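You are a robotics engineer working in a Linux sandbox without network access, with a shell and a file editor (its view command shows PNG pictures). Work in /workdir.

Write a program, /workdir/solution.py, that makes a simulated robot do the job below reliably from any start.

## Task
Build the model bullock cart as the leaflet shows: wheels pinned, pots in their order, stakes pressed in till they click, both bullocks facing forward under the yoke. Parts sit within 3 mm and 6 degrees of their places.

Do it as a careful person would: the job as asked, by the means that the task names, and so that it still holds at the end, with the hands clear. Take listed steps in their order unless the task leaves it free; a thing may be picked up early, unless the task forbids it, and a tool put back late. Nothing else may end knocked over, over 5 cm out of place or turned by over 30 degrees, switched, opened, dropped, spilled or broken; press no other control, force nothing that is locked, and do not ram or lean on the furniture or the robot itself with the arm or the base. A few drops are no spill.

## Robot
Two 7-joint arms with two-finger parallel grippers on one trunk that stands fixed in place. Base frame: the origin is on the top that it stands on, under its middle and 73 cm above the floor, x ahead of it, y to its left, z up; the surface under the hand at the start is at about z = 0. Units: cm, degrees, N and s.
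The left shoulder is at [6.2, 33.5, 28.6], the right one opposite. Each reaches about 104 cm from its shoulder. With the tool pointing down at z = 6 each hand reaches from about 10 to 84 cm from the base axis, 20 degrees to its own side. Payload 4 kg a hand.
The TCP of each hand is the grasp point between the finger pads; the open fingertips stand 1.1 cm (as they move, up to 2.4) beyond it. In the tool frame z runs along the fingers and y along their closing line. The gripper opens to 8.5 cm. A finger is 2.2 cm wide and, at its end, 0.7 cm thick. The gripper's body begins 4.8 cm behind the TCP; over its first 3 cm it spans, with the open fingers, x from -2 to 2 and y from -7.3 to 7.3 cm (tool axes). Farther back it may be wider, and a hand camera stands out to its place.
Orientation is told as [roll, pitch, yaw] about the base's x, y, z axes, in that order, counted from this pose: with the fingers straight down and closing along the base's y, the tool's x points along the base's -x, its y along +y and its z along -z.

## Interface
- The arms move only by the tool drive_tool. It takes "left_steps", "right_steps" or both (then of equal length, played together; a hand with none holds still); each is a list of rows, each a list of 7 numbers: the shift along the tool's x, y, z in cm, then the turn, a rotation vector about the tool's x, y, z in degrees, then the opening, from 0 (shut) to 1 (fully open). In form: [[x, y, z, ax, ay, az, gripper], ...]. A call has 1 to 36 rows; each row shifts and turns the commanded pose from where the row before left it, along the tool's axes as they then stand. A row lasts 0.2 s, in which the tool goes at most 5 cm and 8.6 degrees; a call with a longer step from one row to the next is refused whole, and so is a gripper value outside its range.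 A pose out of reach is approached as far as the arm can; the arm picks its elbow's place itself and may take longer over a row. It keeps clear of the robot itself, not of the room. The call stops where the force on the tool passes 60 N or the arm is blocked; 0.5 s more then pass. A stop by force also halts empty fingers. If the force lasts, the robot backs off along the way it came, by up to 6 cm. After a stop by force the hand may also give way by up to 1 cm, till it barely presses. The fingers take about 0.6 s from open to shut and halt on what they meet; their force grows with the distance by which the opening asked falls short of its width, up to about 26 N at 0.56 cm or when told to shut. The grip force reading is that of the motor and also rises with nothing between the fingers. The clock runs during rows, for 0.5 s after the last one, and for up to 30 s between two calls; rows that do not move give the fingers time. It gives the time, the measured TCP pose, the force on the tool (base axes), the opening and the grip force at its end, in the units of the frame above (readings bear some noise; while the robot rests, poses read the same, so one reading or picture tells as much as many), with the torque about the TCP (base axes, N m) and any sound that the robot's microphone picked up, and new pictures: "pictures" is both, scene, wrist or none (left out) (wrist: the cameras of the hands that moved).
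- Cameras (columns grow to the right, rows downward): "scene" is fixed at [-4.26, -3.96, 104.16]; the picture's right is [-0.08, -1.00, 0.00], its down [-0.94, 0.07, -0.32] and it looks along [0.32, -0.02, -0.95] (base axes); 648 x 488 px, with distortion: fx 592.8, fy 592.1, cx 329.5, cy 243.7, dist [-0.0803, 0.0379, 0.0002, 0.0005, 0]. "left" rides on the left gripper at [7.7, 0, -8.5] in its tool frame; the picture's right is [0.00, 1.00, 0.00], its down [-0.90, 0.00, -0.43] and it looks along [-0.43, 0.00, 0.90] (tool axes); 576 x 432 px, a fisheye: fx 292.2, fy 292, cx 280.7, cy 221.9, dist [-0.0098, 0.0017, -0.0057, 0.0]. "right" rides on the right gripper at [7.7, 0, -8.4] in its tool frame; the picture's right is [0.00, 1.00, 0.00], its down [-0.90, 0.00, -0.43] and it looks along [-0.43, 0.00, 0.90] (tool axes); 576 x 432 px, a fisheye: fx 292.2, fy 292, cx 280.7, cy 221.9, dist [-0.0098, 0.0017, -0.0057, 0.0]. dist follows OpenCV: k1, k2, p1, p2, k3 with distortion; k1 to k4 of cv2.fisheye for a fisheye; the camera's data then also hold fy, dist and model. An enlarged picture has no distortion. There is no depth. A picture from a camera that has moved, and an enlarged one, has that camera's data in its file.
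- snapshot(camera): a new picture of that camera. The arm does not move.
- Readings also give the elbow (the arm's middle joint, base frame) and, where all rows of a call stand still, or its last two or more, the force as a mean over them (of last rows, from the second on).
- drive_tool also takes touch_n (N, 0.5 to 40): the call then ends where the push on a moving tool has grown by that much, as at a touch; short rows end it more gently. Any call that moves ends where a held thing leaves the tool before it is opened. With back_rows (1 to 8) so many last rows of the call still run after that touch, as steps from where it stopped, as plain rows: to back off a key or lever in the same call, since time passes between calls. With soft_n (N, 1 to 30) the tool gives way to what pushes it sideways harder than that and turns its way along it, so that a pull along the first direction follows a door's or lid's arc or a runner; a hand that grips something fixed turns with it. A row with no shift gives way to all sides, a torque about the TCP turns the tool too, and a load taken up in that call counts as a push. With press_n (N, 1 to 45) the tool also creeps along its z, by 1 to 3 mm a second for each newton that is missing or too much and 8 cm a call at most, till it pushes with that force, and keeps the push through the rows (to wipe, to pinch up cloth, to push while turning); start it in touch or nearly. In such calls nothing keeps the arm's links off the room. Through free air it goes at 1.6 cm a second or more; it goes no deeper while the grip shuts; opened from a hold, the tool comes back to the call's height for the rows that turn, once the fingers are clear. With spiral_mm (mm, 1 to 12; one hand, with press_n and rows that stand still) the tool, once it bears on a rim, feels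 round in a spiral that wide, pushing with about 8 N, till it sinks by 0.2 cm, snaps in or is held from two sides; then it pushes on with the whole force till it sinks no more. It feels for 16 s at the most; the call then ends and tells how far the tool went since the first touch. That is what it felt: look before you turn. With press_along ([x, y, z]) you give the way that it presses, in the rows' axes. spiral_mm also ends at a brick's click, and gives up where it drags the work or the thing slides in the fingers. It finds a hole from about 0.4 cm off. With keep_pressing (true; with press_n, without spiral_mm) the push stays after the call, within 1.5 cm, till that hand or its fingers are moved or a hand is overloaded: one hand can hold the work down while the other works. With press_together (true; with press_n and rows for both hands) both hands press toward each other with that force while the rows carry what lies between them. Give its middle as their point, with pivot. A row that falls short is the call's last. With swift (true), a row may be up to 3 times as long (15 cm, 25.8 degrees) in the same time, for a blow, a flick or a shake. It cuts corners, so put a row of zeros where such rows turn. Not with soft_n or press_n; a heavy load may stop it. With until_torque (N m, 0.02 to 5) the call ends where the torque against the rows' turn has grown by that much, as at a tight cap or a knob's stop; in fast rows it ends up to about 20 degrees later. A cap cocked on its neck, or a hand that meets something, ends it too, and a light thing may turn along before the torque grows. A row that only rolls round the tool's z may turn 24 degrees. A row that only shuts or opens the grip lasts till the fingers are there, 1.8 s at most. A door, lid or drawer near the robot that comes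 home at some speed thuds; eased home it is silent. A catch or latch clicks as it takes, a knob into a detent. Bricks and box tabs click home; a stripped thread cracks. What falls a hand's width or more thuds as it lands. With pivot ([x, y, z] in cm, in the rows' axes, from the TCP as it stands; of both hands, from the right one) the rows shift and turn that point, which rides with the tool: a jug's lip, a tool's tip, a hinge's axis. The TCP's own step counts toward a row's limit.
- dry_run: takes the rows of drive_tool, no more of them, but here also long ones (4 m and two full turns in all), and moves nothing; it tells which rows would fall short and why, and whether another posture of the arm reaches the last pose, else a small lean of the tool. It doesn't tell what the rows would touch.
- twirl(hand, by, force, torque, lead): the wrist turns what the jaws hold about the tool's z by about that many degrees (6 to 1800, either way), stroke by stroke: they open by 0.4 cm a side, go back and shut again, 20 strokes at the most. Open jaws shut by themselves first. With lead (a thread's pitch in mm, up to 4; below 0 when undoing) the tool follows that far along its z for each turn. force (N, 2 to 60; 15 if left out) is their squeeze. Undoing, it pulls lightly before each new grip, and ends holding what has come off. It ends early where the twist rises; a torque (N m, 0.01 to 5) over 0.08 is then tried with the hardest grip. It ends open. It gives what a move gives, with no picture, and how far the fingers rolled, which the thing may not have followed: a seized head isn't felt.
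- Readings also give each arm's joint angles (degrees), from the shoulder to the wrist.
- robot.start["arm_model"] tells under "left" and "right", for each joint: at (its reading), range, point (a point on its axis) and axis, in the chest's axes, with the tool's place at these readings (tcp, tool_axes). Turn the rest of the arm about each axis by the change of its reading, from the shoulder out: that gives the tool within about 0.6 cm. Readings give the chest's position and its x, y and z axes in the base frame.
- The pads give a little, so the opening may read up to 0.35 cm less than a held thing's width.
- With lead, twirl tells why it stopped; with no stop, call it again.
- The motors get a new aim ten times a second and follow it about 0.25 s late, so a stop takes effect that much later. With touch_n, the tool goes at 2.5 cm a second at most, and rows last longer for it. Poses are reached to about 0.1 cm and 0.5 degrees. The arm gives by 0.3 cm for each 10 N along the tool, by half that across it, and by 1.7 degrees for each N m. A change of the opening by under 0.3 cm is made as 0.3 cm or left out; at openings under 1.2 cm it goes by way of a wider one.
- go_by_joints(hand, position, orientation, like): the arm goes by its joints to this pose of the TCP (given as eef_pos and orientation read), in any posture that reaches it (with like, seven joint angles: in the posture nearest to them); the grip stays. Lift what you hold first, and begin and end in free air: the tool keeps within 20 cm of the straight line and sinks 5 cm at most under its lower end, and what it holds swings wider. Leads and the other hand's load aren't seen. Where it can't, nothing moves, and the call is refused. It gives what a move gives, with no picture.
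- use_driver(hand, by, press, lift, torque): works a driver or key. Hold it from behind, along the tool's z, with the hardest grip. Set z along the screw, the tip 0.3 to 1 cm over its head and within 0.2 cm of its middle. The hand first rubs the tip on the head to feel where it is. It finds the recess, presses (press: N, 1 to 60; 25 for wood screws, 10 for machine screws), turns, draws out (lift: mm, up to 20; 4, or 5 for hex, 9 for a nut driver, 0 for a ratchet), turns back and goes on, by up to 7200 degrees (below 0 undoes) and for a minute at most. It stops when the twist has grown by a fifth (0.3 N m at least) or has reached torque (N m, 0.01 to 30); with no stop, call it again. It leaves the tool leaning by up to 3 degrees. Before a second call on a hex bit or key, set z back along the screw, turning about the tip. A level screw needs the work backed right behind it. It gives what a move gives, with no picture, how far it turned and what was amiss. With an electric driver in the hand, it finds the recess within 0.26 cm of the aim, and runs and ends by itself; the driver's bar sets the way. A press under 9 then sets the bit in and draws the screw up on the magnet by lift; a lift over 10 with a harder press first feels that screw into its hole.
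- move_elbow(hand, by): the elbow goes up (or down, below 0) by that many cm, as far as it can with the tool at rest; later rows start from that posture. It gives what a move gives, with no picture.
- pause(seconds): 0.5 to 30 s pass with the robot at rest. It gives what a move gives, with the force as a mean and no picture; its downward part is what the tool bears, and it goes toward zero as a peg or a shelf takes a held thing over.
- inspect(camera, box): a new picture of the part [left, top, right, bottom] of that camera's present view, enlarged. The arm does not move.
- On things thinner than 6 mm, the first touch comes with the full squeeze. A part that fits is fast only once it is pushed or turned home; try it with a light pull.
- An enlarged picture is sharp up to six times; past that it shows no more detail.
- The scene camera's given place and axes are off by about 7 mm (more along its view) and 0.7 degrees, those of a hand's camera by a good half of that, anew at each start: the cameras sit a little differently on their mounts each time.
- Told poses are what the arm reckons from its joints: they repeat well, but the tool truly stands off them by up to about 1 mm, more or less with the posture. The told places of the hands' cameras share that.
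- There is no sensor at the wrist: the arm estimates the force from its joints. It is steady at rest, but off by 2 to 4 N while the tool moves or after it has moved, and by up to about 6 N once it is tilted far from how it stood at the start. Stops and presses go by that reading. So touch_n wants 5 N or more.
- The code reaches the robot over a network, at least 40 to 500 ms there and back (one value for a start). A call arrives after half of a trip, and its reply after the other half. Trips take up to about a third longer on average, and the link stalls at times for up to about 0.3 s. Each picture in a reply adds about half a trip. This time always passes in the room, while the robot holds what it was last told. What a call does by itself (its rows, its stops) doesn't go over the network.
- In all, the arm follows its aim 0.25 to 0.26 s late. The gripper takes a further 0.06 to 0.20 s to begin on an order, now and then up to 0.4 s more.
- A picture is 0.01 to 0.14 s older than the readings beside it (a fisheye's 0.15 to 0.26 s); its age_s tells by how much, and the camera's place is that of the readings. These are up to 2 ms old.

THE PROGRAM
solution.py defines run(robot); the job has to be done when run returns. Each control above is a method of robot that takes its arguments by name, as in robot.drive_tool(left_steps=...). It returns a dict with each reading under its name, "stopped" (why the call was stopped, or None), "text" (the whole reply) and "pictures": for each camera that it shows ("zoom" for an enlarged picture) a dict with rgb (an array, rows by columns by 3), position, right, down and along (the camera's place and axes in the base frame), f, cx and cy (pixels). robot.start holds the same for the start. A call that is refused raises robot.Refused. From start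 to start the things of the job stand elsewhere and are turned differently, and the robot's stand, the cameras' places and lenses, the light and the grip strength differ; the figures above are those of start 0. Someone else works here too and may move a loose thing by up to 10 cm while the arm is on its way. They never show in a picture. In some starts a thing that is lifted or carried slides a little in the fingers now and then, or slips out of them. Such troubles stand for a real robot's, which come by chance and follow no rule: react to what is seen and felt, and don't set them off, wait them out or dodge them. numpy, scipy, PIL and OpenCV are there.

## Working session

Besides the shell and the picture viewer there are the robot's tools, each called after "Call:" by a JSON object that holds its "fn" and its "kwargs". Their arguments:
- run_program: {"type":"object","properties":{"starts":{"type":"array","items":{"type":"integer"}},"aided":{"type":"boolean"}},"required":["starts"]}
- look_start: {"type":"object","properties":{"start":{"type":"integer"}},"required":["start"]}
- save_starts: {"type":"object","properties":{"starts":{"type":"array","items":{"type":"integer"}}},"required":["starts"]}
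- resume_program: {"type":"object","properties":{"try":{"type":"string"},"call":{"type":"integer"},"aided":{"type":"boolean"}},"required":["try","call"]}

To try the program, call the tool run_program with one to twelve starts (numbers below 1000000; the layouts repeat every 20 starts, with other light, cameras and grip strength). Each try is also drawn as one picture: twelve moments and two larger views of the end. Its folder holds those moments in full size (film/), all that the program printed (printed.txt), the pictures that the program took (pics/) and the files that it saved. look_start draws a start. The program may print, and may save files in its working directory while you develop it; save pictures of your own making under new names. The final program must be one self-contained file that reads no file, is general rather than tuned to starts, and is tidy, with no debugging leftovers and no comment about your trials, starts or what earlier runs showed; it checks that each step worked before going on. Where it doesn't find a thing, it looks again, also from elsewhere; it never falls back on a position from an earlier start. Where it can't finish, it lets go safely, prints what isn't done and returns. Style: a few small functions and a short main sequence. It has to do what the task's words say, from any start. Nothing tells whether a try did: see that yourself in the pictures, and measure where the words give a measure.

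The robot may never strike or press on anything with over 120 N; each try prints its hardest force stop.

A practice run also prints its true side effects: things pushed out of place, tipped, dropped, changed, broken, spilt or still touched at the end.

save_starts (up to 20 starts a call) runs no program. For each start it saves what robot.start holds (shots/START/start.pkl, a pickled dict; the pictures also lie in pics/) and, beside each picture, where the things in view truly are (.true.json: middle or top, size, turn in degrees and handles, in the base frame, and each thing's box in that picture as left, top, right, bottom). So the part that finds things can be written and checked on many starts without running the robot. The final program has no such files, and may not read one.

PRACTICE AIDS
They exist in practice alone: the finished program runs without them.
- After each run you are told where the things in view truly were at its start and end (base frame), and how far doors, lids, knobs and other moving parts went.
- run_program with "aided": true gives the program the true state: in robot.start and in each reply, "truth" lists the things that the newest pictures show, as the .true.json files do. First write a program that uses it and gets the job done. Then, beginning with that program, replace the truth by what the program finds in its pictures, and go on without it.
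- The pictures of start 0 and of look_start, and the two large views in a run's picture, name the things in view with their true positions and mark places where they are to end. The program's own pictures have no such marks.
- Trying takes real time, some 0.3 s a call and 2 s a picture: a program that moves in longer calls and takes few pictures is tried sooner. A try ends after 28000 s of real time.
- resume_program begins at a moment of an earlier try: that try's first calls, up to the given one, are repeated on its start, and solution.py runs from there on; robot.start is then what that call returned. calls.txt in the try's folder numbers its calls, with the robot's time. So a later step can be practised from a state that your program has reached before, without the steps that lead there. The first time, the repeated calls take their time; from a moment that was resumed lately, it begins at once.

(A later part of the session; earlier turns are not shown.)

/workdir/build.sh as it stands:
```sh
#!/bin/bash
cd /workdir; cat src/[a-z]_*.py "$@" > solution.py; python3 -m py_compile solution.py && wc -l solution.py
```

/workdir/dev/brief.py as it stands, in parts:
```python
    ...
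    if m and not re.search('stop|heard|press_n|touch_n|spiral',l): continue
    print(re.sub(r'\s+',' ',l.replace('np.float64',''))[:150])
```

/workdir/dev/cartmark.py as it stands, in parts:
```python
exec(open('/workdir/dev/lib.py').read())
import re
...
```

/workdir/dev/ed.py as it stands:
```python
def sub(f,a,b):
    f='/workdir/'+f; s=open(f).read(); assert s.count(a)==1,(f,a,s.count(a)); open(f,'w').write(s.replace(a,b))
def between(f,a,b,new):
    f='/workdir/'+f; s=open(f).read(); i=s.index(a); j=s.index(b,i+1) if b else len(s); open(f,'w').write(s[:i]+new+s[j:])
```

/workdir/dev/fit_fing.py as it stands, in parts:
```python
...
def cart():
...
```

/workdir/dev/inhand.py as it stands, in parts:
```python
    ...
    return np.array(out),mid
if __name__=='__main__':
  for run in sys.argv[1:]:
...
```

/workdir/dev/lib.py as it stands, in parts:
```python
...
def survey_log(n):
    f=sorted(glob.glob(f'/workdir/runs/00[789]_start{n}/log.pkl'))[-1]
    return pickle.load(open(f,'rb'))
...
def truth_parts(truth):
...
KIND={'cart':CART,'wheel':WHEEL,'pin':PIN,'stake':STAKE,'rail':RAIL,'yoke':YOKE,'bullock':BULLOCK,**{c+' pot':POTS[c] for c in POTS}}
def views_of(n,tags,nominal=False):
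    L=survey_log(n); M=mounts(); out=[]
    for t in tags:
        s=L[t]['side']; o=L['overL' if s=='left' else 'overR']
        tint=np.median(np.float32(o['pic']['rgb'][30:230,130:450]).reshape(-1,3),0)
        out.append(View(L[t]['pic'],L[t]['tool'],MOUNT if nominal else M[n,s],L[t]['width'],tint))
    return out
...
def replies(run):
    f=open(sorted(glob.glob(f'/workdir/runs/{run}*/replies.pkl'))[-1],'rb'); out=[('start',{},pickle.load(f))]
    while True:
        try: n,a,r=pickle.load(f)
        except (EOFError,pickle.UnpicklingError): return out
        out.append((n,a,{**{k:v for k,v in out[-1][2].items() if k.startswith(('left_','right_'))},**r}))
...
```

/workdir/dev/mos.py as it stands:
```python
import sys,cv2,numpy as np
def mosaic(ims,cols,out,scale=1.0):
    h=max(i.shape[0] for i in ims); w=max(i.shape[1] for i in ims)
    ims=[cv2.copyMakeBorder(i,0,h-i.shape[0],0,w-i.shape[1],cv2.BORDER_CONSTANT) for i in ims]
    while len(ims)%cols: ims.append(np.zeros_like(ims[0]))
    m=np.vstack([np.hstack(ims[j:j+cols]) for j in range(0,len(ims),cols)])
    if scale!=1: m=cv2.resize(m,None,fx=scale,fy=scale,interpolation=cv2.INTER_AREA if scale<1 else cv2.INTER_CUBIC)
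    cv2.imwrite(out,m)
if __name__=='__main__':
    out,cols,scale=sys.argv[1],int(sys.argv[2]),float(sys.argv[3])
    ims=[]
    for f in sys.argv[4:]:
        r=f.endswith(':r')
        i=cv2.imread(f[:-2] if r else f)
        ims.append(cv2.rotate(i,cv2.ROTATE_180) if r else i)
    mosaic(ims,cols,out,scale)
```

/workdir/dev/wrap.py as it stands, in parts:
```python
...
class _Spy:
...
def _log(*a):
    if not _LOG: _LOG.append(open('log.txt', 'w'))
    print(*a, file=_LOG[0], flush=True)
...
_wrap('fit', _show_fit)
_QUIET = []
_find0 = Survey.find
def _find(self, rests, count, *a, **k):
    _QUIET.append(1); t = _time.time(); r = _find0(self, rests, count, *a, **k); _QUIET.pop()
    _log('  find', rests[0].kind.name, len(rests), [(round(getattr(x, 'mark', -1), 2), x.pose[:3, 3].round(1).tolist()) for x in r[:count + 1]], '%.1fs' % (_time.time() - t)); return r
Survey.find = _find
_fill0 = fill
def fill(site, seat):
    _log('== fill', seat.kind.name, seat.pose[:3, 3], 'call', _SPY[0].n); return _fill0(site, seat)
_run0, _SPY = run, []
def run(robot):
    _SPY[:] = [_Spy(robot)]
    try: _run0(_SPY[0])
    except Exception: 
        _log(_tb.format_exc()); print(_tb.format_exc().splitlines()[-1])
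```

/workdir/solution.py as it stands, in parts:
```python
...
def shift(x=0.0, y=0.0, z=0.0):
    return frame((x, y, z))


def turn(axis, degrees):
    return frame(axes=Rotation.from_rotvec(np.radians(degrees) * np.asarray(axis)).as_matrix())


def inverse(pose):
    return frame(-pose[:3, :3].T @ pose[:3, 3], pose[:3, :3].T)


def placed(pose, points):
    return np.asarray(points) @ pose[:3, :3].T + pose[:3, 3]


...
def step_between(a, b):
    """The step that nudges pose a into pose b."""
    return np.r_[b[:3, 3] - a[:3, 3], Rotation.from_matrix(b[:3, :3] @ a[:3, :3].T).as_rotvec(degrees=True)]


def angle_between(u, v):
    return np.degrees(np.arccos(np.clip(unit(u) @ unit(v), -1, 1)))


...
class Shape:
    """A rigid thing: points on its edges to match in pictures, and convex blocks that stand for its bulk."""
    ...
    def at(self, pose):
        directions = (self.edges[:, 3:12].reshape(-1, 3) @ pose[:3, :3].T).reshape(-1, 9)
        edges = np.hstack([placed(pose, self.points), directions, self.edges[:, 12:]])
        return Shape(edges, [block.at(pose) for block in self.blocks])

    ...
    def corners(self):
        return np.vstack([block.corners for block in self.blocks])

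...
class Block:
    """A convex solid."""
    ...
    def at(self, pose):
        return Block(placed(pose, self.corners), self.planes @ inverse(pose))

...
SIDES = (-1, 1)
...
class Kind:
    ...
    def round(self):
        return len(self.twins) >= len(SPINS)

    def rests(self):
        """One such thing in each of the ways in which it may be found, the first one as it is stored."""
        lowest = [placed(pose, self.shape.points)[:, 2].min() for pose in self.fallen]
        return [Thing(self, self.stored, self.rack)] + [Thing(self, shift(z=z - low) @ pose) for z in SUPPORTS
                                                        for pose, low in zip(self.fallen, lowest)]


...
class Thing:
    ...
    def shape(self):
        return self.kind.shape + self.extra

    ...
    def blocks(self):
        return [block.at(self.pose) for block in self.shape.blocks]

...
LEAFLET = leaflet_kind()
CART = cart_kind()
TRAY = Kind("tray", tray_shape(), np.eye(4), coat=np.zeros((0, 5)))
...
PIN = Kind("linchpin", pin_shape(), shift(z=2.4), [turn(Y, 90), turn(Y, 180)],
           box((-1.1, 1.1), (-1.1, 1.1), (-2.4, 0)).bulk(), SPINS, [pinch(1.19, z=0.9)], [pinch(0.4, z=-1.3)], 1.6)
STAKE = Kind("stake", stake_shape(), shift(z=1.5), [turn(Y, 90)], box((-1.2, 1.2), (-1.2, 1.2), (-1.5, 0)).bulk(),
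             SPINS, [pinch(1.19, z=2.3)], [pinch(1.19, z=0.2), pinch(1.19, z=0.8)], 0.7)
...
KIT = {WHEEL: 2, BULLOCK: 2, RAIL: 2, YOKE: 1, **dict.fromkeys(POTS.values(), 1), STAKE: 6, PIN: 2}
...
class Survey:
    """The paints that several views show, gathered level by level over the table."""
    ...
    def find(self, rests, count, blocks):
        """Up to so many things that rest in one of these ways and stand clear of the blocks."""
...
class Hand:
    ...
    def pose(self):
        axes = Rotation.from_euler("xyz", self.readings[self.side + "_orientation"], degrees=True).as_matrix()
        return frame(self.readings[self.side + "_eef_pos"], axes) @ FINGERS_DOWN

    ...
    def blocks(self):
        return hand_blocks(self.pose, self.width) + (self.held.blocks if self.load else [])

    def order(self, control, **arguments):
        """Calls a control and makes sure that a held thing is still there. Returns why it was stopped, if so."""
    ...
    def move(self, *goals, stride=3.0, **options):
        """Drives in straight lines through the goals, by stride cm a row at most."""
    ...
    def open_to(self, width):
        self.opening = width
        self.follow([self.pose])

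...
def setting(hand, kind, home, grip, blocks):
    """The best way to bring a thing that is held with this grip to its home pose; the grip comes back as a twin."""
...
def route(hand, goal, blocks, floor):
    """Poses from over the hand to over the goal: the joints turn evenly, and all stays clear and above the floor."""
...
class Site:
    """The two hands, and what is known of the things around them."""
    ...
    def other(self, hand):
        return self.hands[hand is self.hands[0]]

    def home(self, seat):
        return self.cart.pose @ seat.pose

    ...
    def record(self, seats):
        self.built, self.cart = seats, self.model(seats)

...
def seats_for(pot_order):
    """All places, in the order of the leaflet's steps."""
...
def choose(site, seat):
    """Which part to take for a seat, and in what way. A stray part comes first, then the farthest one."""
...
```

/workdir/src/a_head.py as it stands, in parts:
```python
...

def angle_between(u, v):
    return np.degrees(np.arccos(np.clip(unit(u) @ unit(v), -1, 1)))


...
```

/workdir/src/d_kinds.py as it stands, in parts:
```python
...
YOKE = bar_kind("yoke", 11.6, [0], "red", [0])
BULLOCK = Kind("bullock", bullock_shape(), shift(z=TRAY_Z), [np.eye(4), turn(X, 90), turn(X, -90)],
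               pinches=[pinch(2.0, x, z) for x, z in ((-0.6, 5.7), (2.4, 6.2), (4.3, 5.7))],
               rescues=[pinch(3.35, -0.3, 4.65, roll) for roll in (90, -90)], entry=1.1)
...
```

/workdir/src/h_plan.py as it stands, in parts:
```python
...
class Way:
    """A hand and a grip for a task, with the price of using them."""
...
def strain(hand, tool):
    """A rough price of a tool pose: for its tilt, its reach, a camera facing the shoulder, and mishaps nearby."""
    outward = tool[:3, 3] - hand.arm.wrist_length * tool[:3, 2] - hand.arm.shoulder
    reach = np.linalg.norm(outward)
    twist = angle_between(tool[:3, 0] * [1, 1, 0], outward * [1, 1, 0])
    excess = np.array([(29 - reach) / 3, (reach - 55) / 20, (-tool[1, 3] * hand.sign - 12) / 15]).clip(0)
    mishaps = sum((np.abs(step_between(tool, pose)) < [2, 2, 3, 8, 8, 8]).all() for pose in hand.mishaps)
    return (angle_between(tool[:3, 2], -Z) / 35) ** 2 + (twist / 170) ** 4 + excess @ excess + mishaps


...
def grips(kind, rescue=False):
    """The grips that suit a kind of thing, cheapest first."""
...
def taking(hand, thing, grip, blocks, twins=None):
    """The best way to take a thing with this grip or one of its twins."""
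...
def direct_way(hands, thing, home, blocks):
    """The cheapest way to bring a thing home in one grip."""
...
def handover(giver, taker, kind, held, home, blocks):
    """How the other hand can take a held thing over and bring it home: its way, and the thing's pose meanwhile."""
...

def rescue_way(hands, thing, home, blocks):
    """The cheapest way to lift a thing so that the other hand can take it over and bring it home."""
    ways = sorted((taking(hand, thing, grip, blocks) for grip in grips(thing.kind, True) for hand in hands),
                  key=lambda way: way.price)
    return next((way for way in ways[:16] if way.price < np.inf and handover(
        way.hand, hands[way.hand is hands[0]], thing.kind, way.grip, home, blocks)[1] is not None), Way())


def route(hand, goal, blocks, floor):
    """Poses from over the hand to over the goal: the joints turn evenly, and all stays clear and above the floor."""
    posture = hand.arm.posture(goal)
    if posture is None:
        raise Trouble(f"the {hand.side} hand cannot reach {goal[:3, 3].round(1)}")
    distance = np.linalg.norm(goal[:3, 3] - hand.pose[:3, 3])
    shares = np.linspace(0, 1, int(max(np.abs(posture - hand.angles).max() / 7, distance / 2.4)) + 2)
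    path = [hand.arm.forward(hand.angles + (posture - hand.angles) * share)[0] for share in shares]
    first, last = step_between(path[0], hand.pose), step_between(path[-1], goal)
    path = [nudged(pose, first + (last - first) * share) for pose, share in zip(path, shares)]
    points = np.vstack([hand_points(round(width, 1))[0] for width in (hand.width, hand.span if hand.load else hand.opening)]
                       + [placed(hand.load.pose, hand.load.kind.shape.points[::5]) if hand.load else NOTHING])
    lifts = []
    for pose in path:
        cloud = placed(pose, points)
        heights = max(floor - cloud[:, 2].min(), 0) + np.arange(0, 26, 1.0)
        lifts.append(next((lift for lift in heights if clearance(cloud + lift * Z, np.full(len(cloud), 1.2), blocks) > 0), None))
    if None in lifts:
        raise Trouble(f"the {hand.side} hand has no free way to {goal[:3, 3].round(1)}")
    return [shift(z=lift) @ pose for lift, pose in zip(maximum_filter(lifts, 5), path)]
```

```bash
            found = survey.find(CART.rests(), 1, []) + survey.find(LEAFLET.rests(), 1, [])
            if len(found) == 2:
                self.cart, self.leaflet = found
                return
        raise Trouble("the cart and its leaflet are not both in sight")

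    def calibrate(self, hand):
        """Finds how the camera sits on the hand, from the finger pads and three views of the cart."""
        x, y = self.cart.pose[:2, 3]
        views = [view for dx, dy, heading in ((-5, 0, 180), (0, 5, 90), (3, 0, 0))
                 for view in self.view_from([hand], [downward(x + dx, y + dy, z, heading) for z in (20, 26)])]
        sights = [(view, CART.shape, hiders_for(view, [])) for view in views] + [(views[0], gripper_shape(hand.width), [])]

        def relate(x):
            mount, cart = nudged(hand.mount, x[:6]), nudged(self.cart.pose, x[6:12])
            tools = [nudged(view.tool, error) for view, error in zip(views, x[12:].reshape(-1, 6))]
            return [(tool @ mount, cart) for tool in tools] + [(mount, np.eye(4))]

        for count, reach in ((len(views), 0.8), (len(sights), 0.25)):
            leeway = [0.4] * 6 + [1, 1, 0.01, 0.1, 0.1, 3] + [0.045] * 6 * len(views)
            x, agreement = align(sights[:count], relate, leeway, reach)
            hand.mount, self.cart.pose = nudged(hand.mount, x[:6]), nudged(self.cart.pose, x[6:12])
        if agreement < 0.6:
            raise Trouble(f"the {hand.side} camera could not be calibrated")
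        for view in views:
            view.pose = view.tool @ hand.mount
        return views

    def take_stock(self, views):
        """Finds the loose parts, their racks, and the trays on either side of the cart."""
        x, y, _ = self.middle
        for hand, (dx, dy) in itertools.product(self.hands[::-1], ((-5, 22), (3, 30), (-5, 38))):
            views += self.view_from([hand], [downward(x + dx, y + hand.sign * dy, 24, h) for h in range(0, 360, 45)])
        survey = Survey(views)
        self.leaflet, = survey.find(LEAFLET.rests(), 1, []) or [self.leaflet]
        for kind, count in KIT.items():
            self.loose += survey.find(kind.rests()[:1], count, self.blocks())
        racks = [thing.extra.at(thing.pose).corners() for thing in self.loose if thing.extra.blocks]
        self.fixed += [Block(np.vstack([near for near in racks if np.abs(near.mean(0) - rack.mean(0)).max() < 5
                                        and abs(near.max(0)[2] - rack.max(0)[2]) < 0.2])) for rack in racks]
        for side in SIDES:
            points = [placed(thing.pose, thing.shape.corners()) for thing in self.loose if (thing.pose[1, 3] - y) * side > 0]
            if len(points) > 4:
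                middle, size, heading = cv2.minAreaRect(np.float32(np.vstack(points)[:, :2]))
                guess = Thing(TRAY, shift(*middle) @ turn(Z, heading + 90 * (size[0] < size[1])))
                tray = fit(views, guess, self.blocks())[1]
                bound = box((-20, 120), (-5, 5), (0, 100)).at(shift(y=tray.pose[1, 3] + 29 * side))
                self.fixed += tray.blocks + bound.blocks

    def read_leaflet(self):
        """The order of the pots, from rear to front."""
        for y, heading in ((-7, 0), (-7, 40), (7, 0), (0, -40)):
            for view in self.views_of(placed(self.leaflet.pose @ LEAFLET_SLOPE, (5, y, 0.2)), [heading]):
                if order := read_pot_order(view, self.leaflet):
                    return order
        raise Trouble("the order of the pots cannot be read from the leaflet")

    def check_cart(self, views, hiders=()):
        """Fits the cart to these views anew. Returns whether it was seen about where it stood."""
        x, y = self.cart.pose[:2, 3]
        heading = np.degrees(np.arctan2(self.cart.pose[1, 0], self.cart.pose[0, 0]))
        level = replace(self.cart, pose=shift(x, y) @ turn(Z, heading))
        mark, cart = fit(views, level, self.blocks(self.cart) + list(hiders), ON_TABLE, 0.3)
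        self.cart = cart if mark > 0.45 else self.cart
        return mark > 0.45

    def find_cart(self, hands):
        """Looks at the cart from all sides, and searches for it if it has been moved. Returns the views."""
        views = []
        for x in (0, 15):
            views += self.views_of(placed(self.cart.pose, (x, 0, DECK_Z)), hands=hands)
        if not self.check_cart(views):
            self.cart, = Survey(views).find([replace(self.cart, pose=np.eye(4))], 1, []) or [self.cart]
            if not self.check_cart(views):
                raise Trouble("the cart is not in sight")
        return views

    def review(self):
        """Looks the model over, and strikes from the record each part that is not seen in its place."""
        views = self.find_cart(self.hands)

        def in_place(seat):
            blocks = self.blocks(self.cart) + self.model([other for other in self.built if other is not seat]).blocks
            return fit(views, Thing(seat.kind, self.home(seat)), blocks, SEATED, 0.3)[0] > 0.05

        self.record([seat for seat in self.built if in_place(seat)])

    def seek(self, kind, near):
        """Searches for a stray part: around the place where it was last, then all over the table."""
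        spots = [np.array([x, self.middle[1] + y]) for x in (19, 39) for y in range(-40, 41, 20)]
        for spot in [near[:2]] + sorted(spots, key=lambda spot: np.linalg.norm(spot - near[:2])):
            for _ in range(3):
                views = self.views_of((*spot, 3))
                found = Survey(views).find(kind.rests(), 1, self.blocks()) if len(views) > 1 else []
                if not found:
                    break
                spot, before = found[0].coat[:, :2].mean(0), spot
                if np.linalg.norm(spot - before) < 5:
                    return found[0]
        raise Trouble(f"a {kind.name} is nowhere to be seen")
E
cat > src/j_work.py <<'E'


# ---------------------------------------------------------------- the work

UNMOVED, SLID, OFFERED = (0.1, 0.02, 0.004, 0.3, 0.1, 0.3), (0.3, 0.02, 0.3, 0.7, 6, 0.7), (0.15, 0.15, 0.15, 2, 2, 2)


@dataclass(eq=False)
class Seat:
    """A part's place, in the cart's frame."""
    kind: Kind
    pose: np.ndarray


def seats_for(pot_order):
    """All places, in the order of the leaflet's steps."""
    return ([Seat(WHEEL, shift(0, side * WHEEL_Y, AXLE_Z) @ turn(X, -90 * side)) for side in SIDES]
            + [Seat(PIN, shift(0, side * PIN_Y, AXLE_Z + 0.6)) for side in SIDES]
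            + [Seat(POTS[paint], shift(x, 0, DECK_Z - 0.8)) for paint, x in zip(pot_order, WELL_XS)]
            + [Seat(STAKE, shift(x, side * STAKE_Y, DECK_Z)) for side in SIDES for x in STAKE_XS]
            + [Seat(RAIL, shift(0, side * STAKE_Y, DECK_Z + 3.3)) for side in SIDES]
            + [Seat(BULLOCK, shift(BULLOCK_X, side * BULLOCK_Y, BOARD_Z)) for side in SIDES]
            + [Seat(YOKE, shift(YOKE_X, 0, POLE_Z) @ turn(Z, 90))])


def choose(site, seat):
    """Which part to take for a seat, and in what way. A stray part comes first, then the farthest one."""
    things = sorted((thing for thing in site.loose if thing.kind is seat.kind), key=lambda thing: -thing.pose[0, 3])
    if len(things) + sum(done.kind is seat.kind for done in site.built) < KIT[seat.kind]:
        things = [site.seek(seat.kind, site.lost_at)]
        site.loose += things
    best, chosen = Way(), None
    for planner, enough in ((direct_way, 1.2), (rescue_way, 3.5)):
        for thing in things:
            if best.price > enough:
                way = planner(site.hands, thing, site.home(seat), site.blocks(thing))
                if way.price < best.price:
                    best, chosen = way, thing
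    if chosen is None:
        raise Trouble(f"there is no way to take the {seat.kind.name}")
    return chosen, best


def close_in(hand, goal, grip, name):
    """Brings the open jaws around a thing, feeling for anything in their way."""
    hand.move(grip.backed(goal, 2))
    if hand.move(goal, stride=0.5, touch_n=9):
        if np.linalg.norm(hand.pose[:3, 3] - goal[:3, 3]) > 0.4:
            raise Trouble(f"the fingers met something beside the {name}")
        hand.move(grip.backed(hand.pose, 0.3))


def shut_on(hand, thing, grip):
    """Shuts the jaws, which draw the thing onto their middle, and notes where it then sits between them."""
    hand.open_to(0)
    if abs(hand.width - grip.width) > min(0.4, grip.width / 2):
        hand.open_to(grip.width + PLAY)
        raise Trouble(f"the jaws did not shut on the {thing.kind.name}")
    off_centre = step_between(inverse(grip.pose), inverse(hand.pose) @ thing.pose)
    hand.load, hand.span = Thing(thing.kind, nudged(inverse(grip.pose), off_centre * [1, 0, 1, 0, 1, 0])), grip.width


def grasp(hand, thing, grip, blocks, leeway):
    """From a little way off: looks at the thing, closes in, sees that it is still there and takes it."""
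    mark, thing = fit([hand.look()], thing, blocks, leeway)
    if mark > 0.15:
        close_in(hand, thing.pose @ grip.pose, grip, thing.kind.name)
        mark, seen = fit([hand.look()], thing, blocks, leeway)
        if mark > 0.12 and np.linalg.norm(step_between(thing.pose, seen.pose)[:3]) < 0.5:
            return shut_on(hand, thing, grip)
    raise Trouble(f"the {thing.kind.name} is not where it was")


def check_load(site, hand):
    """Fits the held thing to an enlarged picture: it may have slid or turned between the pads."""
    load, to_tool = hand.load, inverse(hand.pose)
    view = hand.look(placed(hand.held.pose, load.kind.shape.corners()))
    views = [View(view.picture, np.eye(4), hand.mount, view.width, view.tint)]
    blocks = [block.at(to_tool) for block in site.cart.blocks]
    mark, hand.load = fit(views, load, blocks, UNMOVED, 0.15)
    for slide in (0, 0.3, 0.6):
        guess = replace(load, pose=shift(*(-slide * view.tool[2, :3] * [1, 0, 1])) @ load.pose)
        better, slid = fit(views, guess, blocks, SLID, 0.3)
        if better > 1.15 * mark:
            mark, hand.load = better / 1.15, slid


def grip_of(hand):
    return Grip(inverse(hand.load.pose), hand.span)


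def pass_over(site, giver, seat):
    """Hands the held part to the other hand, which takes it so that it can go into its seat. Returns that hand."""
    taker = site.other(giver)
    way, place = handover(giver, taker, seat.kind, grip_of(giver), site.home(seat), site.blocks())
    if place is None:
        raise Trouble(f"the {seat.kind.name} cannot be handed over")
    site.go(giver, place @ grip_of(giver).pose)
    check_load(site, giver)
    site.busy, taker.opening = None, way.grip.width + PLAY
    site.go(taker, way.grip.backed(giver.held.pose @ way.grip.pose, 5))
    grasp(taker, giver.held, way.grip, hand_blocks(giver.pose, giver.width), OFFERED)
    giver.load, taker.origin = None, frame(giver.origin[:3, 3], taker.pose[:3, :3])
    giver.open_to(giver.span + RELEASE)
    giver.move(giver.pose @ shift(z=-6), stride=1.0)
    site.busy = giver
    site.park(giver)
    check_load(site, taker)
    return taker


def fetch(site, seat):
    """Picks up a part for the seat. Returns the hand that holds it, ready to go in."""
    thing, way = choose(site, seat)
    hand, grip = way.hand, way.grip
    hand.opening = grip.width + PLAY
    site.go(hand, grip.backed(thing.pose @ grip.pose, 5))
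    site.loose.remove(thing)
    grasp(hand, thing, grip, site.blocks(), AT_REST)
    hand.origin = hand.pose
    hand.move(grip.backed(hand.pose, 4), stride=1.0)
    check_load(site, hand)
    if grip.slant or setting(hand, seat.kind, site.home(seat), grip_of(hand), site.blocks()).price == np.inf:
        return pass_over(site, hand, seat)
    return hand


def insert(site, hand, seat):
    """Carries the held part to its seat and slides it in; where it meets the rim, it tries a little aside."""
    kind = seat.kind
    twin = setting(hand, kind, site.home(seat), grip_of(hand), site.blocks()).grip.pose @ hand.load.pose

    def tool(gap, aside=np.eye(4)):
        return site.home(seat) @ aside @ shift(z=gap) @ twin @ inverse(hand.load.pose)

    def gap():
        return (inverse(site.home(seat)) @ hand.held.pose @ inverse(twin))[2, 3]

    def see_cart():
        return site.check_cart([hand.look()], hand.held.blocks)

    def approach():
        site.hover(hand, shift(z=2) @ tool(kind.entry + 0.5))
        check_load(site, hand)
        if not see_cart():
            site.find_cart([hand])
            site.hover(hand, tool(kind.entry + 0.5))

    approach()
    for attempt in range(9):
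        aside = turn(Z, 137 * attempt) @ shift(0.16 * (attempt > 2)) @ turn(Z, -137 * attempt)
        hand.move(tool(kind.entry + 0.5), stride=1.5)
        check_load(site, hand)
        if not see_cart():
            approach()
            hand.move(tool(kind.entry + 0.5), stride=1.5)
        hand.move(tool(kind.entry + 0.2, aside))
        hand.move(tool(kind.entry - 0.8 if kind is WHEEL else -0.1, aside), stride=0.25, touch_n=8)
        if kind is WHEEL:
            see_cart()
        if 0.15 < gap() < kind.entry - 0.4:
            hand.move(tool(-0.1, aside), stride=0.25, touch_n=12)
        if gap() < 0.25:
            return
    hand.move(tool(kind.entry + 0.5), stride=1.5)
    raise Trouble(f"the {kind.name} does not go in")


def misfit(site, hand, seat):
    """The step from its seat to the part, by an enlarged picture."""
    site.check_cart([hand.look()], Thing(seat.kind, site.home(seat)).blocks)
    part = Thing(seat.kind, site.home(seat))
    mark, seen = fit([hand.look(placed(part.pose, seat.kind.shape.corners()))], part, site.blocks(), SEATED, 0.3)
    if mark < 0.1:
        raise Trouble(f"the {seat.kind.name} is not seen in its place")
    return step_between(part.pose, seen.pose)


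def let_go(site, hand, seat):
    """Opens the jaws and returns whether the part sits right. A linchpin that leans is set upright anew."""
    hand.load = None
    for _ in range(10):
        hand.open_to(hand.span + RELEASE)
        error = misfit(site, hand, seat)
        across = hand.pose[:3, 1]
        if seat.kind is not PIN or abs(error[3:] @ hand.pose[:3, 0]) < 4.7:
            break
        middle = site.home(seat)[:3, 3] - 0.4 * error[:3]
        for _ in range(3):
            if abs((middle - hand.pose[:3, 3]) @ across) > 0.03:
                hand.move(hand.pose @ shift(y=(middle - hand.pose[:3, 3]) @ across))
        hand.open_to(hand.span + 0.06)
    hand.move(shift(z=5) @ hand.pose, stride=1.5)
    return np.linalg.norm(error[:3]) < 0.3


def press_home(site, hand, seat):
    """Presses a stake down with a fingertip, in small steps that keep it over the stake, until it clicks."""
    top = site.home(seat) @ shift(z=4.6 + fingertip_z(0))
    tools = [top @ spin @ FINGERS_DOWN @ shift(y=0.25) for spin in SPINS]
    _, k = stance(hand, tools, lambda tool: [(shift(z=z) @ tool, 0, NOTHING) for z in (0, 3)], site.blocks())
    if k is None:
        return
    hand.open_to(0)
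    site.go(hand, shift(z=0.6) @ tools[k])
    hand.move(shift(z=-0.3) @ tools[k], stride=0.25, touch_n=8)

    def bear(depth):
        hand.move(shift(z=hand.pose[2, 3] - tools[k][2, 3] - depth) @ tools[k])

    while "snap" not in hand.heard and hand.push < 48 and hand.pose[2, 3] > tools[k][2, 3] - 0.5:
        bear(0.2)
    while hand.push > 12:
        bear(-0.3)
    hand.move(shift(z=5) @ tools[k], stride=1.5)


def fill(site, seat):
    """Builds one part in, and takes it anew for as long as it does not sit right."""
    hand = fetch(site, seat)
    hand.heard = ""
    for _ in range(3):
        insert(site, hand, seat)
        part, grip, goal = hand.held, grip_of(hand), hand.pose
        seated = let_go(site, hand, seat)
        if seat.kind is STAKE and seated and "snap" not in hand.heard:
            press_home(site, hand, seat)
        if "snap" in hand.heard if seat.kind is STAKE else seated:
            return site.record(site.built + [seat])
        hand.opening = grip.width + PLAY
        site.go(hand, shift(z=4) @ goal)
        close_in(hand, goal, grip, seat.kind.name)
        shut_on(hand, part, grip)
        hand.move(shift(*site.home(seat)[:3, 2] * (seat.kind.entry + 0.5)) @ hand.pose, stride=0.5)
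    raise Trouble(f"the {seat.kind.name} does not sit right")


def free_hands(site):
    """Draws the hands back from the work, and puts what they hold down where it came from."""
    for hand in sorted(site.hands, key=lambda hand: hand.load is not None):
        if hand.load:
            site.go(hand, shift(z=4) @ hand.origin)
            hand.move(shift(z=-1) @ hand.origin, stride=0.5, touch_n=7)
            hand.load = None
            hand.open_to(hand.span + PLAY)
        if hand is site.busy:
            hand.move(hand.pose @ shift(z=-5), stride=1.5)
            site.park(hand)


def build(site, seats):
    """Fills the seats in order. After a mishap it frees the hands, looks the model over and tries again."""
    mishaps = Counter()
    while seat := next((seat for seat in seats if seat not in site.built), None):
        try:
            if site.unsure:
                free_hands(site)
                site.review()
                site.unsure = False
                continue
            fill(site, seat)
            if len(site.built) == len(seats):
                site.review()
        except Trouble as trouble:
            print(f"Trying again: {trouble}.")
            mishaps[seat] += 1
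            if mishaps[seat] > 5:
                raise
            if site.busy and not site.unsure:
                site.busy.mishaps.append(site.busy.pose)
                site.lost_at = site.busy.pose[:3, 3]
            site.unsure = True


def run(robot):
    site, seats = Site(robot), []
    try:
        site.first_look()
        site.take_stock([view for hand in site.hands for view in site.calibrate(hand)])
        seats = seats_for(site.read_leaflet())
        build(site, seats)
    except Trouble as trouble:
        left = ", ".join(seat.kind.name for seat in seats if seat not in site.built) or "all parts"
        print(f"Not finished: {trouble}. Not built in: {left}.")
    try:
        free_hands(site)
    except Trouble as trouble:
        print(f"The hands could not be cleared: {trouble}.")
E
python3 - <<'E'
exec(open('/workdir/dev/ed.py').read())
sub('src/i_site.py','        self.fixed, self.loose, self.built = list(ROOM), [], []\n','''        self.fixed, self.loose, self.built = list(ROOM), [], []
        self.unsure, self.lost_at = False, self.middle  # whether something has just gone wrong, and where
''')
sub('src/a_head.py','import itertools\n','import itertools\nfrom collections import Counter\n')
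E
./build.sh
```

```text
1538 solution.py
```

```bash
cd /workdir && python3 - <<'E'
exec(open('dev/ed.py').read())
between('dev/wrap.py','_QUIET = []',None,'''_QUIET = []
_CFG = globals().get('_CFG', {})
_fit1 = fit
_MARKS = []
def fit(*a, **k):
    r = _fit1(*a, **k); _MARKS.append((round(float(r[0]), 2), r[1].pose[:3, 3].round(1).tolist())); return r
_find0 = Survey.find
def _find(self, rests, count, *a, **k):
    _QUIET.append(1); t = _time.time(); _MARKS.clear(); r = _find0(self, rests, count, *a, **k); _QUIET.pop()
    _log('  find', rests[0].kind.name, len(rests), 'got', [(x.pose[:3, 3].round(1).tolist(), x.pose[:3, 2].round(2).tolist()) for x in r][:2], 'marks', [m for m, _ in sorted(_MARKS, reverse=True)[:8]], '%.1fs' % (_time.time() - t)); return r
Survey.find = _find
def _timed(name, show):
    f = globals()[name]
    def g(*a, **k):
        t = _time.time(); r = f(*a, **k); _log('  ' + name, show(r), '%.1fs' % (_time.time() - t)); return r
    globals()[name] = g
_way = lambda w: '%.2f %s w%.2f' % (w.price, w.hand.side[0], w.grip.width) if w.hand else 'none'
_timed('direct_way', _way); _timed('rescue_way', _way); _timed('handover', lambda r: _way(r[0]) + ' %s' % (r[1][:3, 3] if r[1] is not None else '')); _timed('read_pot_order', str)
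_SEATS, _NOW = [], {}
_KINDS = {k.name: k for k in KIT}
def _save(site, tag):
    s = dict(tag=tag, call=_SPY[0].n + _CFG.get('offset', 0), hands=[(h.mount, h.tint, h.opening, h.span, h.origin, h.mishaps, h.load and (h.load.kind.name, h.load.pose)) for h in site.hands],
             busy=site.busy and site.busy.side, cart=site.cart.pose, leaflet=site.leaflet.pose, fixed=[b.corners for b in site.fixed],
             loose=[(t.kind.name, t.pose, bool(t.extra.blocks)) for t in site.loose], built=[_SEATS.index(x) for x in site.built], unsure=site.unsure, lost_at=site.lost_at,
             arm_model=_SPY[0].start['arm_model'], lens={k: {**v, 'rgb': v['rgb'].shape} for k, v in _SPY[0].start['pictures'].items()})
    with open('states.pkl', 'ab') as f: _pk.dump(s, f)
def _restore(robot, s):
    robot.start = dict(robot.start); robot.start['arm_model'] = s['arm_model']
    robot.start['pictures'] = {k: {**v, 'rgb': np.zeros(v['rgb'], np.uint8)} for k, v in s['lens'].items()}
    site = Site(robot)
    for h, v in zip(site.hands, s['hands']):
        h.mount, h.tint, h.opening, h.span, h.origin, h.mishaps, load = v
        h.load = load and Thing(_KINDS[load[0]], load[1])
        if h.side == s['busy']: site.busy = h
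    site.cart, site.leaflet, site.fixed = Thing(CART, s['cart']), Thing(LEAFLET, s['leaflet']), [Block(c) for c in s['fixed']]
    site.loose = [Thing(_KINDS[n], p, _KINDS[n].rack if r else Shape()) for n, p, r in s['loose']]
    seats = seats_for(('orange', 'purple', 'teal')); _SEATS[:] = seats
    site.record([seats[i] for i in s['built']]); site.unsure, site.lost_at = s['unsure'], s['lost_at']
    return site, seats
class _Stop(Exception): pass
_fill0 = fill
def fill(site, seat):
    i = _SEATS.index(seat)
    if i > _CFG.get('stop', 99): raise _Stop('stopped before seat %d' % i)
    _NOW['seat'] = i; _save(site, 'fill %d' % i)
    _log('== fill', i, seat.kind.name, seat.pose[:3, 3], 'call', _SPY[0].n)
    try: return _fill0(site, seat)
    except Trouble as e:
        _log('!! trouble', i, e, 'call', _SPY[0].n, [f.name for f in _tb.extract_tb(e.__traceback__)][2:6]); raise
_free0 = free_hands
def free_hands(site):
    if site.unsure: _save(site, 'free')
    _log('== free', 'call', _SPY[0].n); return _free0(site)
_build0 = build
def build(site, seats):
    _SEATS[:] = seats
    while True:
        try: return _build0(site, _SEATS if not _CFG.get('skip') else [s for s in seats if s not in _NOW.get('skipped', [])])
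        except Trouble as e:
            if not _CFG.get('skip') or len(_NOW.get('skipped', [])) > 3: raise
            _log('!! SKIPPED', _NOW['seat'], e); site.unsure = True
            _NOW.setdefault('skipped', []).extend(s for s in seats if s.kind is seats[_NOW['seat']].kind and s not in site.built)
_hover0 = Site.hover
def _hover(self, hand, goal):
    i = _NOW.get('seat')
    if hand.load and i in _CFG.get('drops', ()) and i not in _NOW.setdefault('dropped', []):
        _NOW['dropped'].append(i)
        if 'rng' not in _NOW: _NOW['rng'] = np.random.default_rng(int(abs(self.cart.pose[0, 3]) * 1000) + _CFG.get('seed', 0))
        path = route(hand, goal, self.blocks() + self.other(hand).blocks, 4); hand.move(path[0])
        k = int(_NOW['rng'].uniform(0.0, 1.0) * len(path)); poses = (path + [path[-1]] * 3)[:k + 3][:36]
        rows = [[*map(float, step_between(np.eye(4), inverse(a) @ b)), 0.0 if j < len(poses) - 3 else (hand.span + 1.2) / 8.5] for j, (a, b) in enumerate(zip([hand.pose] + poses, poses))]
        _log('!! test drop', i, k, len(path)); hand.order('drive_tool', **{hand.side + '_steps': rows}); hand.open_to(0)
    return _hover0(self, hand, goal)
Site.hover = _hover
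_run0, _SPY = run, []
def print(*a, file=None, **k):
    import builtins
    if file is None: _log('>>', *a)
    if file is not None or not str(a[0]).startswith('Trying') or not _CFG.get('drops'): builtins.print(*a, file=file, **k)
def run(robot):
    _SPY[:] = [_Spy(robot)]
    try:
        if 'state' in _CFG:
            site, seats = _restore(_SPY[0], _CFG['state']); build(site, seats); free_hands(site)
        else: _run0(_SPY[0])
    except Exception:
        _log(_tb.format_exc()); print(_tb.format_exc().splitlines()[-1])
    _SPY[0].snapshot(camera='scene')
''')
E
cat > dev/mk.py <<'E'
# usage: mk.py [key=value ...] [from=run:tag[:index]]   builds a dev solution.py
import sys,pickle,base64,glob,subprocess
cfg={}
def states(run):
    f=open(sorted(glob.glob(f'/workdir/runs/{run}*/states.pkl'))[-1],'rb'); out=[]
    while True:
        try: out.append(pickle.load(f))
        except EOFError: return out
for a in sys.argv[1:]:
    k,v=a.split('=',1)
    if k=='from':
        run,call=v.split(':'); s=[s for s in states(run) if str(s['call'])==call or s['tag']==call.replace('_',' ')][0]
        cfg['state']=s; cfg['offset']=s['call']; print('resume',run,s['tag'],'call',s['call'])
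    else: cfg[k]=eval(v)
open('/tmp/cfg.py','w').write('\n\nimport pickle as _p, base64 as _b\n_CFG = _p.loads(_b.b64decode(%r))\n'%base64.b64encode(pickle.dumps(cfg)))
subprocess.run(['/workdir/build.sh','/tmp/cfg.py','/workdir/dev/wrap.py'])
E
cat > dev/judge.py <<'E'
# end state of aided runs against the truth, and the troubles on the way
exec(open('/workdir/dev/lib.py').read())
import re
NAME={'wheel':'cart wheel','linchpin':'brass linchpin','stake':'yellow stake','rail':'side rail','yoke':'red yoke','bullock':'toy bullock'}
MID={'wheel':(0,0,0),'linchpin':(0,0,-.15),'stake':(0,0,1.95),'rail':(0,0,.5),'yoke':(0,0,.5),'bullock':(1.93,0,4.53)}
for pat in [a for a in sys.argv[1:] if a[0]!='-']:
  for d in sorted(glob.glob(f'/workdir/runs/{pat}*'),key=lambda d:(d[:17],len(d),d)):
    log=open(d+'/log.txt').read().splitlines(); f=open(d+'/replies.pkl','rb'); R=[pickle.load(f)]
    while True:
        try: R.append(pickle.load(f)[2])
        except Exception: break
    out=[]; T=[t for r in R[-45:] for t in r.get('truth') or []]
    if T and 'Not finished' not in ' '.join(log[-300:]):
        c=[t for t in T if t['name']=='cart body'][-1]; C=shift(*c['centre'][:2],0)@turn(Z,c['yaw'])@shift(-8.5); worst=(0,'')
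        for i,s in enumerate(seats_for(('orange','purple','teal'))):
            h=placed(C@s.pose,MID.get(s.kind.name,(0,0,2.5))); ts=[t for t in T if t['name']==NAME.get(s.kind.name,s.kind.name) and np.linalg.norm(h-t['centre'])<1.5]
            if not ts:
                if s.kind is not STAKE: out.append(f'{s.kind.name}{i}?')
                continue
            e=placed(inverse(C),ts[-1]['centre'])-placed(inverse(C),h); tilt=ts[-1].get('tilt',0); worst=max(worst,(np.linalg.norm(e),s.kind.name))
            if np.linalg.norm(e)>0.28 or tilt>3 or s.kind is PIN: out.append(f'{s.kind.name[:5]}{i}:{np.linalg.norm(e):.2f}/{tilt}')
        out.append('worst %.2f %s'%worst)
    print(d.split('/')[-1],len(R),'calls','%.0fs'%R[-1].get('clock',0),*out)
    if '-q' not in sys.argv:
      for l in log:
        if l.startswith(('!!','>> Not','>> The')) or re.match(r'\S*(Error|Trouble|_Stop)',l): print('    ',l[:170])
E
cat > dev/plan1.py <<'E'
exec(open('/workdir/dev/lib.py').read())
class Rb: pass
def offline_site(n):
    r=Rb(); r.start=pickle.load(open(f'/workdir/shots/{n}/start.pkl','rb'))
    site=Site(r); T=truth_parts(survey_log(n)['truth'])
    for k,p in T:
        if k=='cart': site.cart=Thing(CART,p)
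        else: site.loose.append(Thing(KIND[k],p,KIND[k].rack))
    S=Survey(views_of(n,['overL','overR','calL0','calL1','calR2','leaf'])); site.leaflet=S.find(LEAFLET.rests(),1,[])[0]
    site.fixed+=[b for t in site.loose for b in t.extra.at(t.pose).blocks]
    for side in SIDES:
        points = [placed(t.pose, t.shape.corners()) for t in site.loose if (t.pose[1, 3] - site.middle[1]) * side > 0]
        middle, size, heading = cv2.minAreaRect(np.float32(np.vstack(points)[:, :2]))
        site.fixed+=Thing(TRAY, shift(*middle) @ turn(Z, heading + 90 * (size[0] < size[1]))).blocks
    return site
if __name__=='__main__':
  for n in map(int,sys.argv[1:]):
    site=offline_site(n); row=[]; t=time.time()
    for seat in seats_for(("orange", "purple", "teal")):
        try:
            thing,way=choose(site,seat); site.loose.remove(thing)
            b=site.home(seat)@setting(way.hand,seat.kind,site.home(seat),way.grip,site.blocks()).grip.pose
            row.append('%s%s%.1f/%.0f%s'%(seat.kind.name[:2],way.hand.side[0].upper(),way.price,angle_between(b[:3,2],-Z),'*'*way.grip.slant))
        except Trouble as e: row.append(seat.kind.name+'!!'); site.loose.remove([x for x in site.loose if x.kind is seat.kind][0])
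        site.record(site.built+[seat])
    print(n,*row,'%.0fs'%(time.time()-t),flush=True)
E
python3 dev/plan1.py 0 9 3 5 & python3 dev/plan1.py 1 2 7 10; wait
```

```text
1 whL0.0/0 whL0.5/0 liL1.3/15 liL1.2/15 orR0.0/0 puR0.0/0 teR0.0/0 stL0.0/0 stL0.3/0 stL0.3/0 stL0.4/15 stL0.9/15 stL1.8/30 raR0.8/15 raR1.6/15 buR1.4/15 buR1.6/15 yoR0.4/0 24s
0 whL0.0/0 whL0.5/0 liL1.3/15 liL1.2/15 orR0.0/0 puR0.0/0 teR0.0/0 stL0.0/0 stL0.3/0 stL0.5/15 stL0.4/15 stL1.2/15 stL1.7/30 raR0.9/15 raR1.5/0 buL1.4/0 buR1.3/15 yoR0.4/0 25s
9 whL0.1/0 whR0.2/0 liL1.2/15 liL1.2/15 orR0.0/0 puR0.0/0 teR0.0/0 stL0.0/0 stL0.1/0 stL0.5/15 stL0.4/15 stR0.6/0 stR0.6/0 raR0.9/15 raR1.6/15 bullock!! buR1.9/30 yoR0.4/0 26s
2 whL0.5/0 whL0.3/0 liL1.4/0 liL1.3/15 orR0.0/0 puR0.0/0 teR0.0/0 stL0.4/0 stL0.1/0 stL0.5/15 stL0.8/15 stL1.6/15 stL1.9/30 raR1.1/15 raR1.7/15 buR1.2/15 buR1.6/15 yoR0.4/0 37s
3 whL0.0/0 whL0.4/0 liL1.2/15 liL1.2/15 orR0.0/0 puR0.0/0 teR0.0/0 stL0.0/0 stL0.4/15 stL0.1/0 stL0.0/0 stL0.4/15 stL0.4/15 raR0.3/0 raR1.5/0 buR0.8/15 buR0.7/15 yoR0.4/0 14s
7 whL0.0/0 whR0.2/0 liL1.2/15 liL1.2/0 orR0.0/0 puR0.0/0 teR0.0/0 stL0.0/0 stL0.3/0 stL0.0/0 stL0.0/0 stL0.5/15 stR0.6/0 raR0.5/0 raR1.5/15 buR0.6/15 buR0.6/15 yoR0.6/0 15s
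10 whL0.0/0 whR0.2/0 liL1.2/15 liL1.2/0 orR0.0/0 puR0.0/0 teR0.0/0 stL0.0/0 stL0.3/0 stL0.1/0 stL0.0/0 stL0.5/15 stL0.6/15 raR0.3/0 raR1.5/15 buR0.9/15 buR0.6/15 yoR0.4/0 16s
5 whL0.2/0 whL0.5/0 liL1.7/15 liL1.2/15 orR0.0/0 puR0.0/0 teR0.0/0 stL0.0/0 stL0.5/15 stL0.1/0 stL0.4/15 stL0.4/15 stL1.7/30 raR0.9/15 raR1.8/0 buL0.7/0 buR1.5/15 yoR0.4/0 30s
```

```bash
cd /workdir && python3 - <<'E'
__name__='x'
exec(open('/workdir/dev/plan1.py').read())
site=offline_site(9); seats=seats_for(("orange", "purple", "teal"))
site.loose=[t for t in site.loose if t.kind in(BULLOCK,YOKE)]; site.record(seats[:15])
print(site.cart.pose[:2,3],[(t.kind.name,t.pose[:2,3],t.pose[:2,0]) for t in site.loose],[site.home(s)[:2,3] for s in seats[15:17]])
G=grips(BULLOCK); print(len(G))
for t in site.loose:
  if t.kind is BULLOCK:
    for h in site.hands:
        rows=[]
        for g in G:
            p=taking(h,t,g,site.blocks(t)).price
            if p<np.inf: rows.append((round(p,1),[round(float(setting(h,BULLOCK,site.home(s),g,site.blocks(t)).price),1) for s in seats[15:17]],np.round(g.pose[:3,3][[0,2]],1).tolist(),round(float(np.degrees(np.arcsin(g.pose[0,2])))),round(float(g.pose[0,0]),1)))
        print(t.pose[:2,3],h.side,len(rows),str(rows[:3]+rows[-2:]).replace('np.float64',''))
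for s in seats[15:17]:
  for h in site.hands:
    ok=[(round(float(p),1),round(float(np.degrees(np.arcsin(g.pose[0,2])))),round(float(g.pose[0,0]),1)) for g in G for p in [setting(h,BULLOCK,site.home(s),g,site.blocks()).price] if p<np.inf]
    print(h.side,len(ok),sorted(set(x[1:] for x in ok)))
E
```

```text
[27.32 -6.58] [('bullock', array([ 18.5, -43.4]), array([1., 0.])), ('bullock', array([ 18.5, -38.2]), array([1., 0.])), ('yoke', array([ 32.4, -42.7]), array([0., 1.]))] [array([ 25.52, -21.07]), array([ 33.04, -20.02])]
435
[ 18.5 -43.4] left 0 []
[ 18.5 -43.4] right 78 [((1.8), [inf, 1.0], [0.2, 7.0], -30, -0.9), ((1.0), [inf, 0.9], [0.2, 7.0], -30, 0.9), ((2.0), [inf, 1.0], [0.3, 7.3], -30, -0.9), ((6.0), [inf, inf], [5.9, 7.2], -60, 0.5), ((6.0), [inf, inf], [6.4, 6.3], -60, 0.5)]
[ 18.5 -38.2] left 0 []
[ 18.5 -38.2] right 54 [((2.0), [inf, 1.0], [0.2, 7.0], -30, -0.9), ((1.0), [inf, 0.9], [0.2, 7.0], -30, 0.9), ((2.2), [inf, 1.0], [0.3, 7.3], -30, -0.9), ((4.7), [inf, inf], [5.4, 7.5], -45, 0.7), ((4.6), [inf, inf], [6.1, 6.8], -45, 0.7)]
left 94 [(-15, -1.0), (-15, 1.0), (0, -1.0), (0, 1.0), (15, -1.0), (15, 1.0), (30, 0.9)]
right 60 [(-45, -0.7), (-45, 0.7), (0, -1.0), (0, 1.0), (15, -1.0), (15, 1.0), (30, 0.9)]
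left 94 [(-15, -1.0), (-15, 1.0), (0, -1.0), (0, 1.0), (15, -1.0), (15, 1.0), (30, 0.9)]
right 130 [(-45, -0.7), (-45, 0.7), (-30, -0.9), (-30, 0.9), (-15, -1.0), (-15, 1.0), (0, -1.0), (0, 1.0), (15, -1.0), (15, 1.0), (30, 0.9)]
```

```bash
cd /workdir && python3 - <<'E'
exec(open('dev/ed.py').read())
between('src/h_plan.py','def rescue_way','def route','''def rescue_way(hands, thing, home, blocks):
    """The cheapest way to lift a thing so that the other hand can take it over and bring it home."""
    kind, tried = thing.kind, []
    ways = [taking(hand, thing, grip, blocks) for grip in grips(kind, True) + grips(kind) for hand in hands]
    for way in sorted((way for way in ways if way.price < np.inf), key=lambda way: way.price):
        if not any(other.hand is way.hand and alike(other.grip.pose, way.grip.pose, 0.5) for other in tried):
            tried.append(way)
            if handover(way.hand, hands[way.hand is hands[0]], kind, way.grip, home, blocks)[1] is not None:
                return way
    return Way()


''')
sub('src/h_plan.py',"sum((np.abs(step_between(tool, pose)) < [2, 2, 3, 8, 8, 8]).all() for pose in hand.mishaps)","sum(alike(tool, pose, 2.5) for pose in hand.mishaps)")
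sub('src/a_head.py','def angle_between','''def alike(a, b, distance):
    """Whether two poses lie within this distance and eight degrees of each other."""
    return np.linalg.norm(a[:3, 3] - b[:3, 3]) < distance and np.trace(a[:3, :3].T @ b[:3, :3]) > 2.98


def angle_between''')
E
cat > dev/plan2.py <<'E'
__name__='x'
exec(open('/workdir/dev/plan1.py').read())
n=int(sys.argv[1]); site=offline_site(n); seats=seats_for(("orange", "purple", "teal")); rng=np.random.default_rng(n)
def show(tag,t,s):
    t0=time.time(); d=direct_way(site.hands,t,site.home(s),site.blocks(t)); t1=time.time(); r=rescue_way(site.hands,t,site.home(s),site.blocks(t)); t2=time.time(); h=''
    if r.hand:
        w,p=handover(r.hand,site.other(r.hand),s.kind,r.grip,site.home(s),site.blocks(t)); h='%s w%.1f over %.1f at %s V %.0f'%(r.hand.side[0],r.grip.width,w.price,p[:3,3].round(),angle_between(r.grip.pose[:3,2],w.grip.pose[:3,2]))
    print(n,tag,'direct %.1f (%.0fs) rescue %.1f (%.0fs)'%(d.price,t1-t0,r.price,t2-t1),h,flush=True)
if n==9:
    site.record(seats[:15]); L=site.loose; site.loose=[t for t in L if t.kind in(BULLOCK,YOKE)]
    show('bullock in tray',[t for t in L if t.kind is BULLOCK][0],seats[15])
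site.loose=[]
for i in (0,2,5,11,14,16,17):
    s=seats[i]; site.record(seats[:i])
    for k,rest in enumerate(s.kind.rests()[1:]):
        if k//len(s.kind.fallen)==1 and abs(rest.pose[2,2]-1)>1e-6:
            t=replace(rest,pose=shift(site.middle[0]+(-15 if n!=9 else 13),site.middle[1])@turn(Z,rng.uniform(0,360))@rest.pose); show('%s z%s'%(s.kind.name,rest.pose[:3,2].round(1)),t,s)
E
python3 dev/plan2.py 9 & python3 dev/plan2.py 7; wait
```

```text
7 wheel z[ 0.  -0.2  1. ] direct inf (5s) rescue 0.4 (5s) l w2.2 over 3.0 at [32.  0. 17.] V 79
9 bullock in tray direct inf (3s) rescue 5.8 (6s) r w2.0 over 6.2 at [32.  0. 22.] V 90
7 wheel z[ 0. -1.  0.] direct 0.0 (0s) rescue 0.0 (2s) l w1.0 over 3.7 at [26.  0. 28.] V 90
7 linchpin z[1. 0. 0.] direct inf (2s) rescue 0.8 (3s) l w0.4 over 4.2 at [26.  0. 28.] V 79
9 wheel z[ 0.  -0.2  1. ] direct inf (4s) rescue 0.9 (5s) r w2.2 over 3.5 at [32.  0. 17.] V 90
9 wheel z[ 0. -1.  0.] direct 0.3 (0s) rescue 0.0 (2s) r w1.0 over 3.5 at [26.  0. 28.] V 90
7 linchpin z[ 0.  0. -1.] direct inf (0s) rescue 0.2 (5s) r w0.4 over 9.3 at [32.  0. 28.] V 135
9 linchpin z[1. 0. 0.] direct inf (2s) rescue inf (3s) 
7 purple pot z[1.  0.  0.2] direct 2.8 (3s) rescue 0.0 (5s) l w3.5 over 2.7 at [32.  0. 17.] V 75
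9 linchpin z[ 0.  0. -1.] direct inf (0s) rescue 0.0 (4s) r w0.4 over 10.8 at [32.  0. 28.] V 135
7 purple pot z[ 1.   0.  -0.2] direct 6.3 (2s) rescue 0.0 (5s) l w3.5 over 3.6 at [26.  0. 28.] V 90
9 purple pot z[1.  0.  0.2] direct 3.3 (4s) rescue inf (8s) 
9 purple pot z[ 1.   0.  -0.2] direct inf (1s) rescue 2.2 (5s) r w2.5 over 3.7 at [32.  0. 28.] V 90
7 purple pot z[ 0.  0. -1.] direct inf (0s) rescue 0.0 (12s) l w3.5 over 9.9 at [32.  0. 28.] V 120
7 stake z[1. 0. 0.] direct inf (2s) rescue 0.7 (7s) l w1.2 over 3.5 at [32.  0. 17.] V 90
7 rail z[ 0. -1.  0.] direct inf (3s) rescue 0.4 (9s) l w1.0 over 3.8 at [26.  0. 28.] V 90
9 purple pot z[ 0.  0. -1.] direct inf (0s) rescue 0.2 (17s) r w3.5 over 8.3 at [32.  0. 28.] V 122
9 stake z[1. 0. 0.] direct inf (2s) rescue inf (8s) 
7 bullock z[ 0. -1.  0.] direct inf (1s) rescue 0.5 (8s) r w3.4 over 6.9 at [26.  0. 28.] V 90
7 bullock z[0. 1. 0.] direct inf (1s) rescue 0.2 (3s) l w3.4 over 6.0 at [26.  0. 28.] V 90
9 rail z[ 0. -1.  0.] direct inf (3s) rescue 2.2 (8s) l w1.0 over 3.5 at [32.  0. 22.] V 90
9 bullock z[ 0. -1.  0.] direct inf (1s) rescue inf (1s) 
7 yoke z[ 0. -1.  0.] direct inf (2s) rescue 0.4 (9s) l w1.0 over 4.3 at [32.  0. 28.] V 90
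9 bullock z[0. 1. 0.] direct inf (1s) rescue 0.9 (4s) r w3.4 over 6.9 at [32.  0. 17.] V 90
9 yoke z[ 0. -1.  0.] direct inf (2s) rescue 1.9 (8s) l w1.0 over 4.3 at [32.  0. 22.] V 90
```

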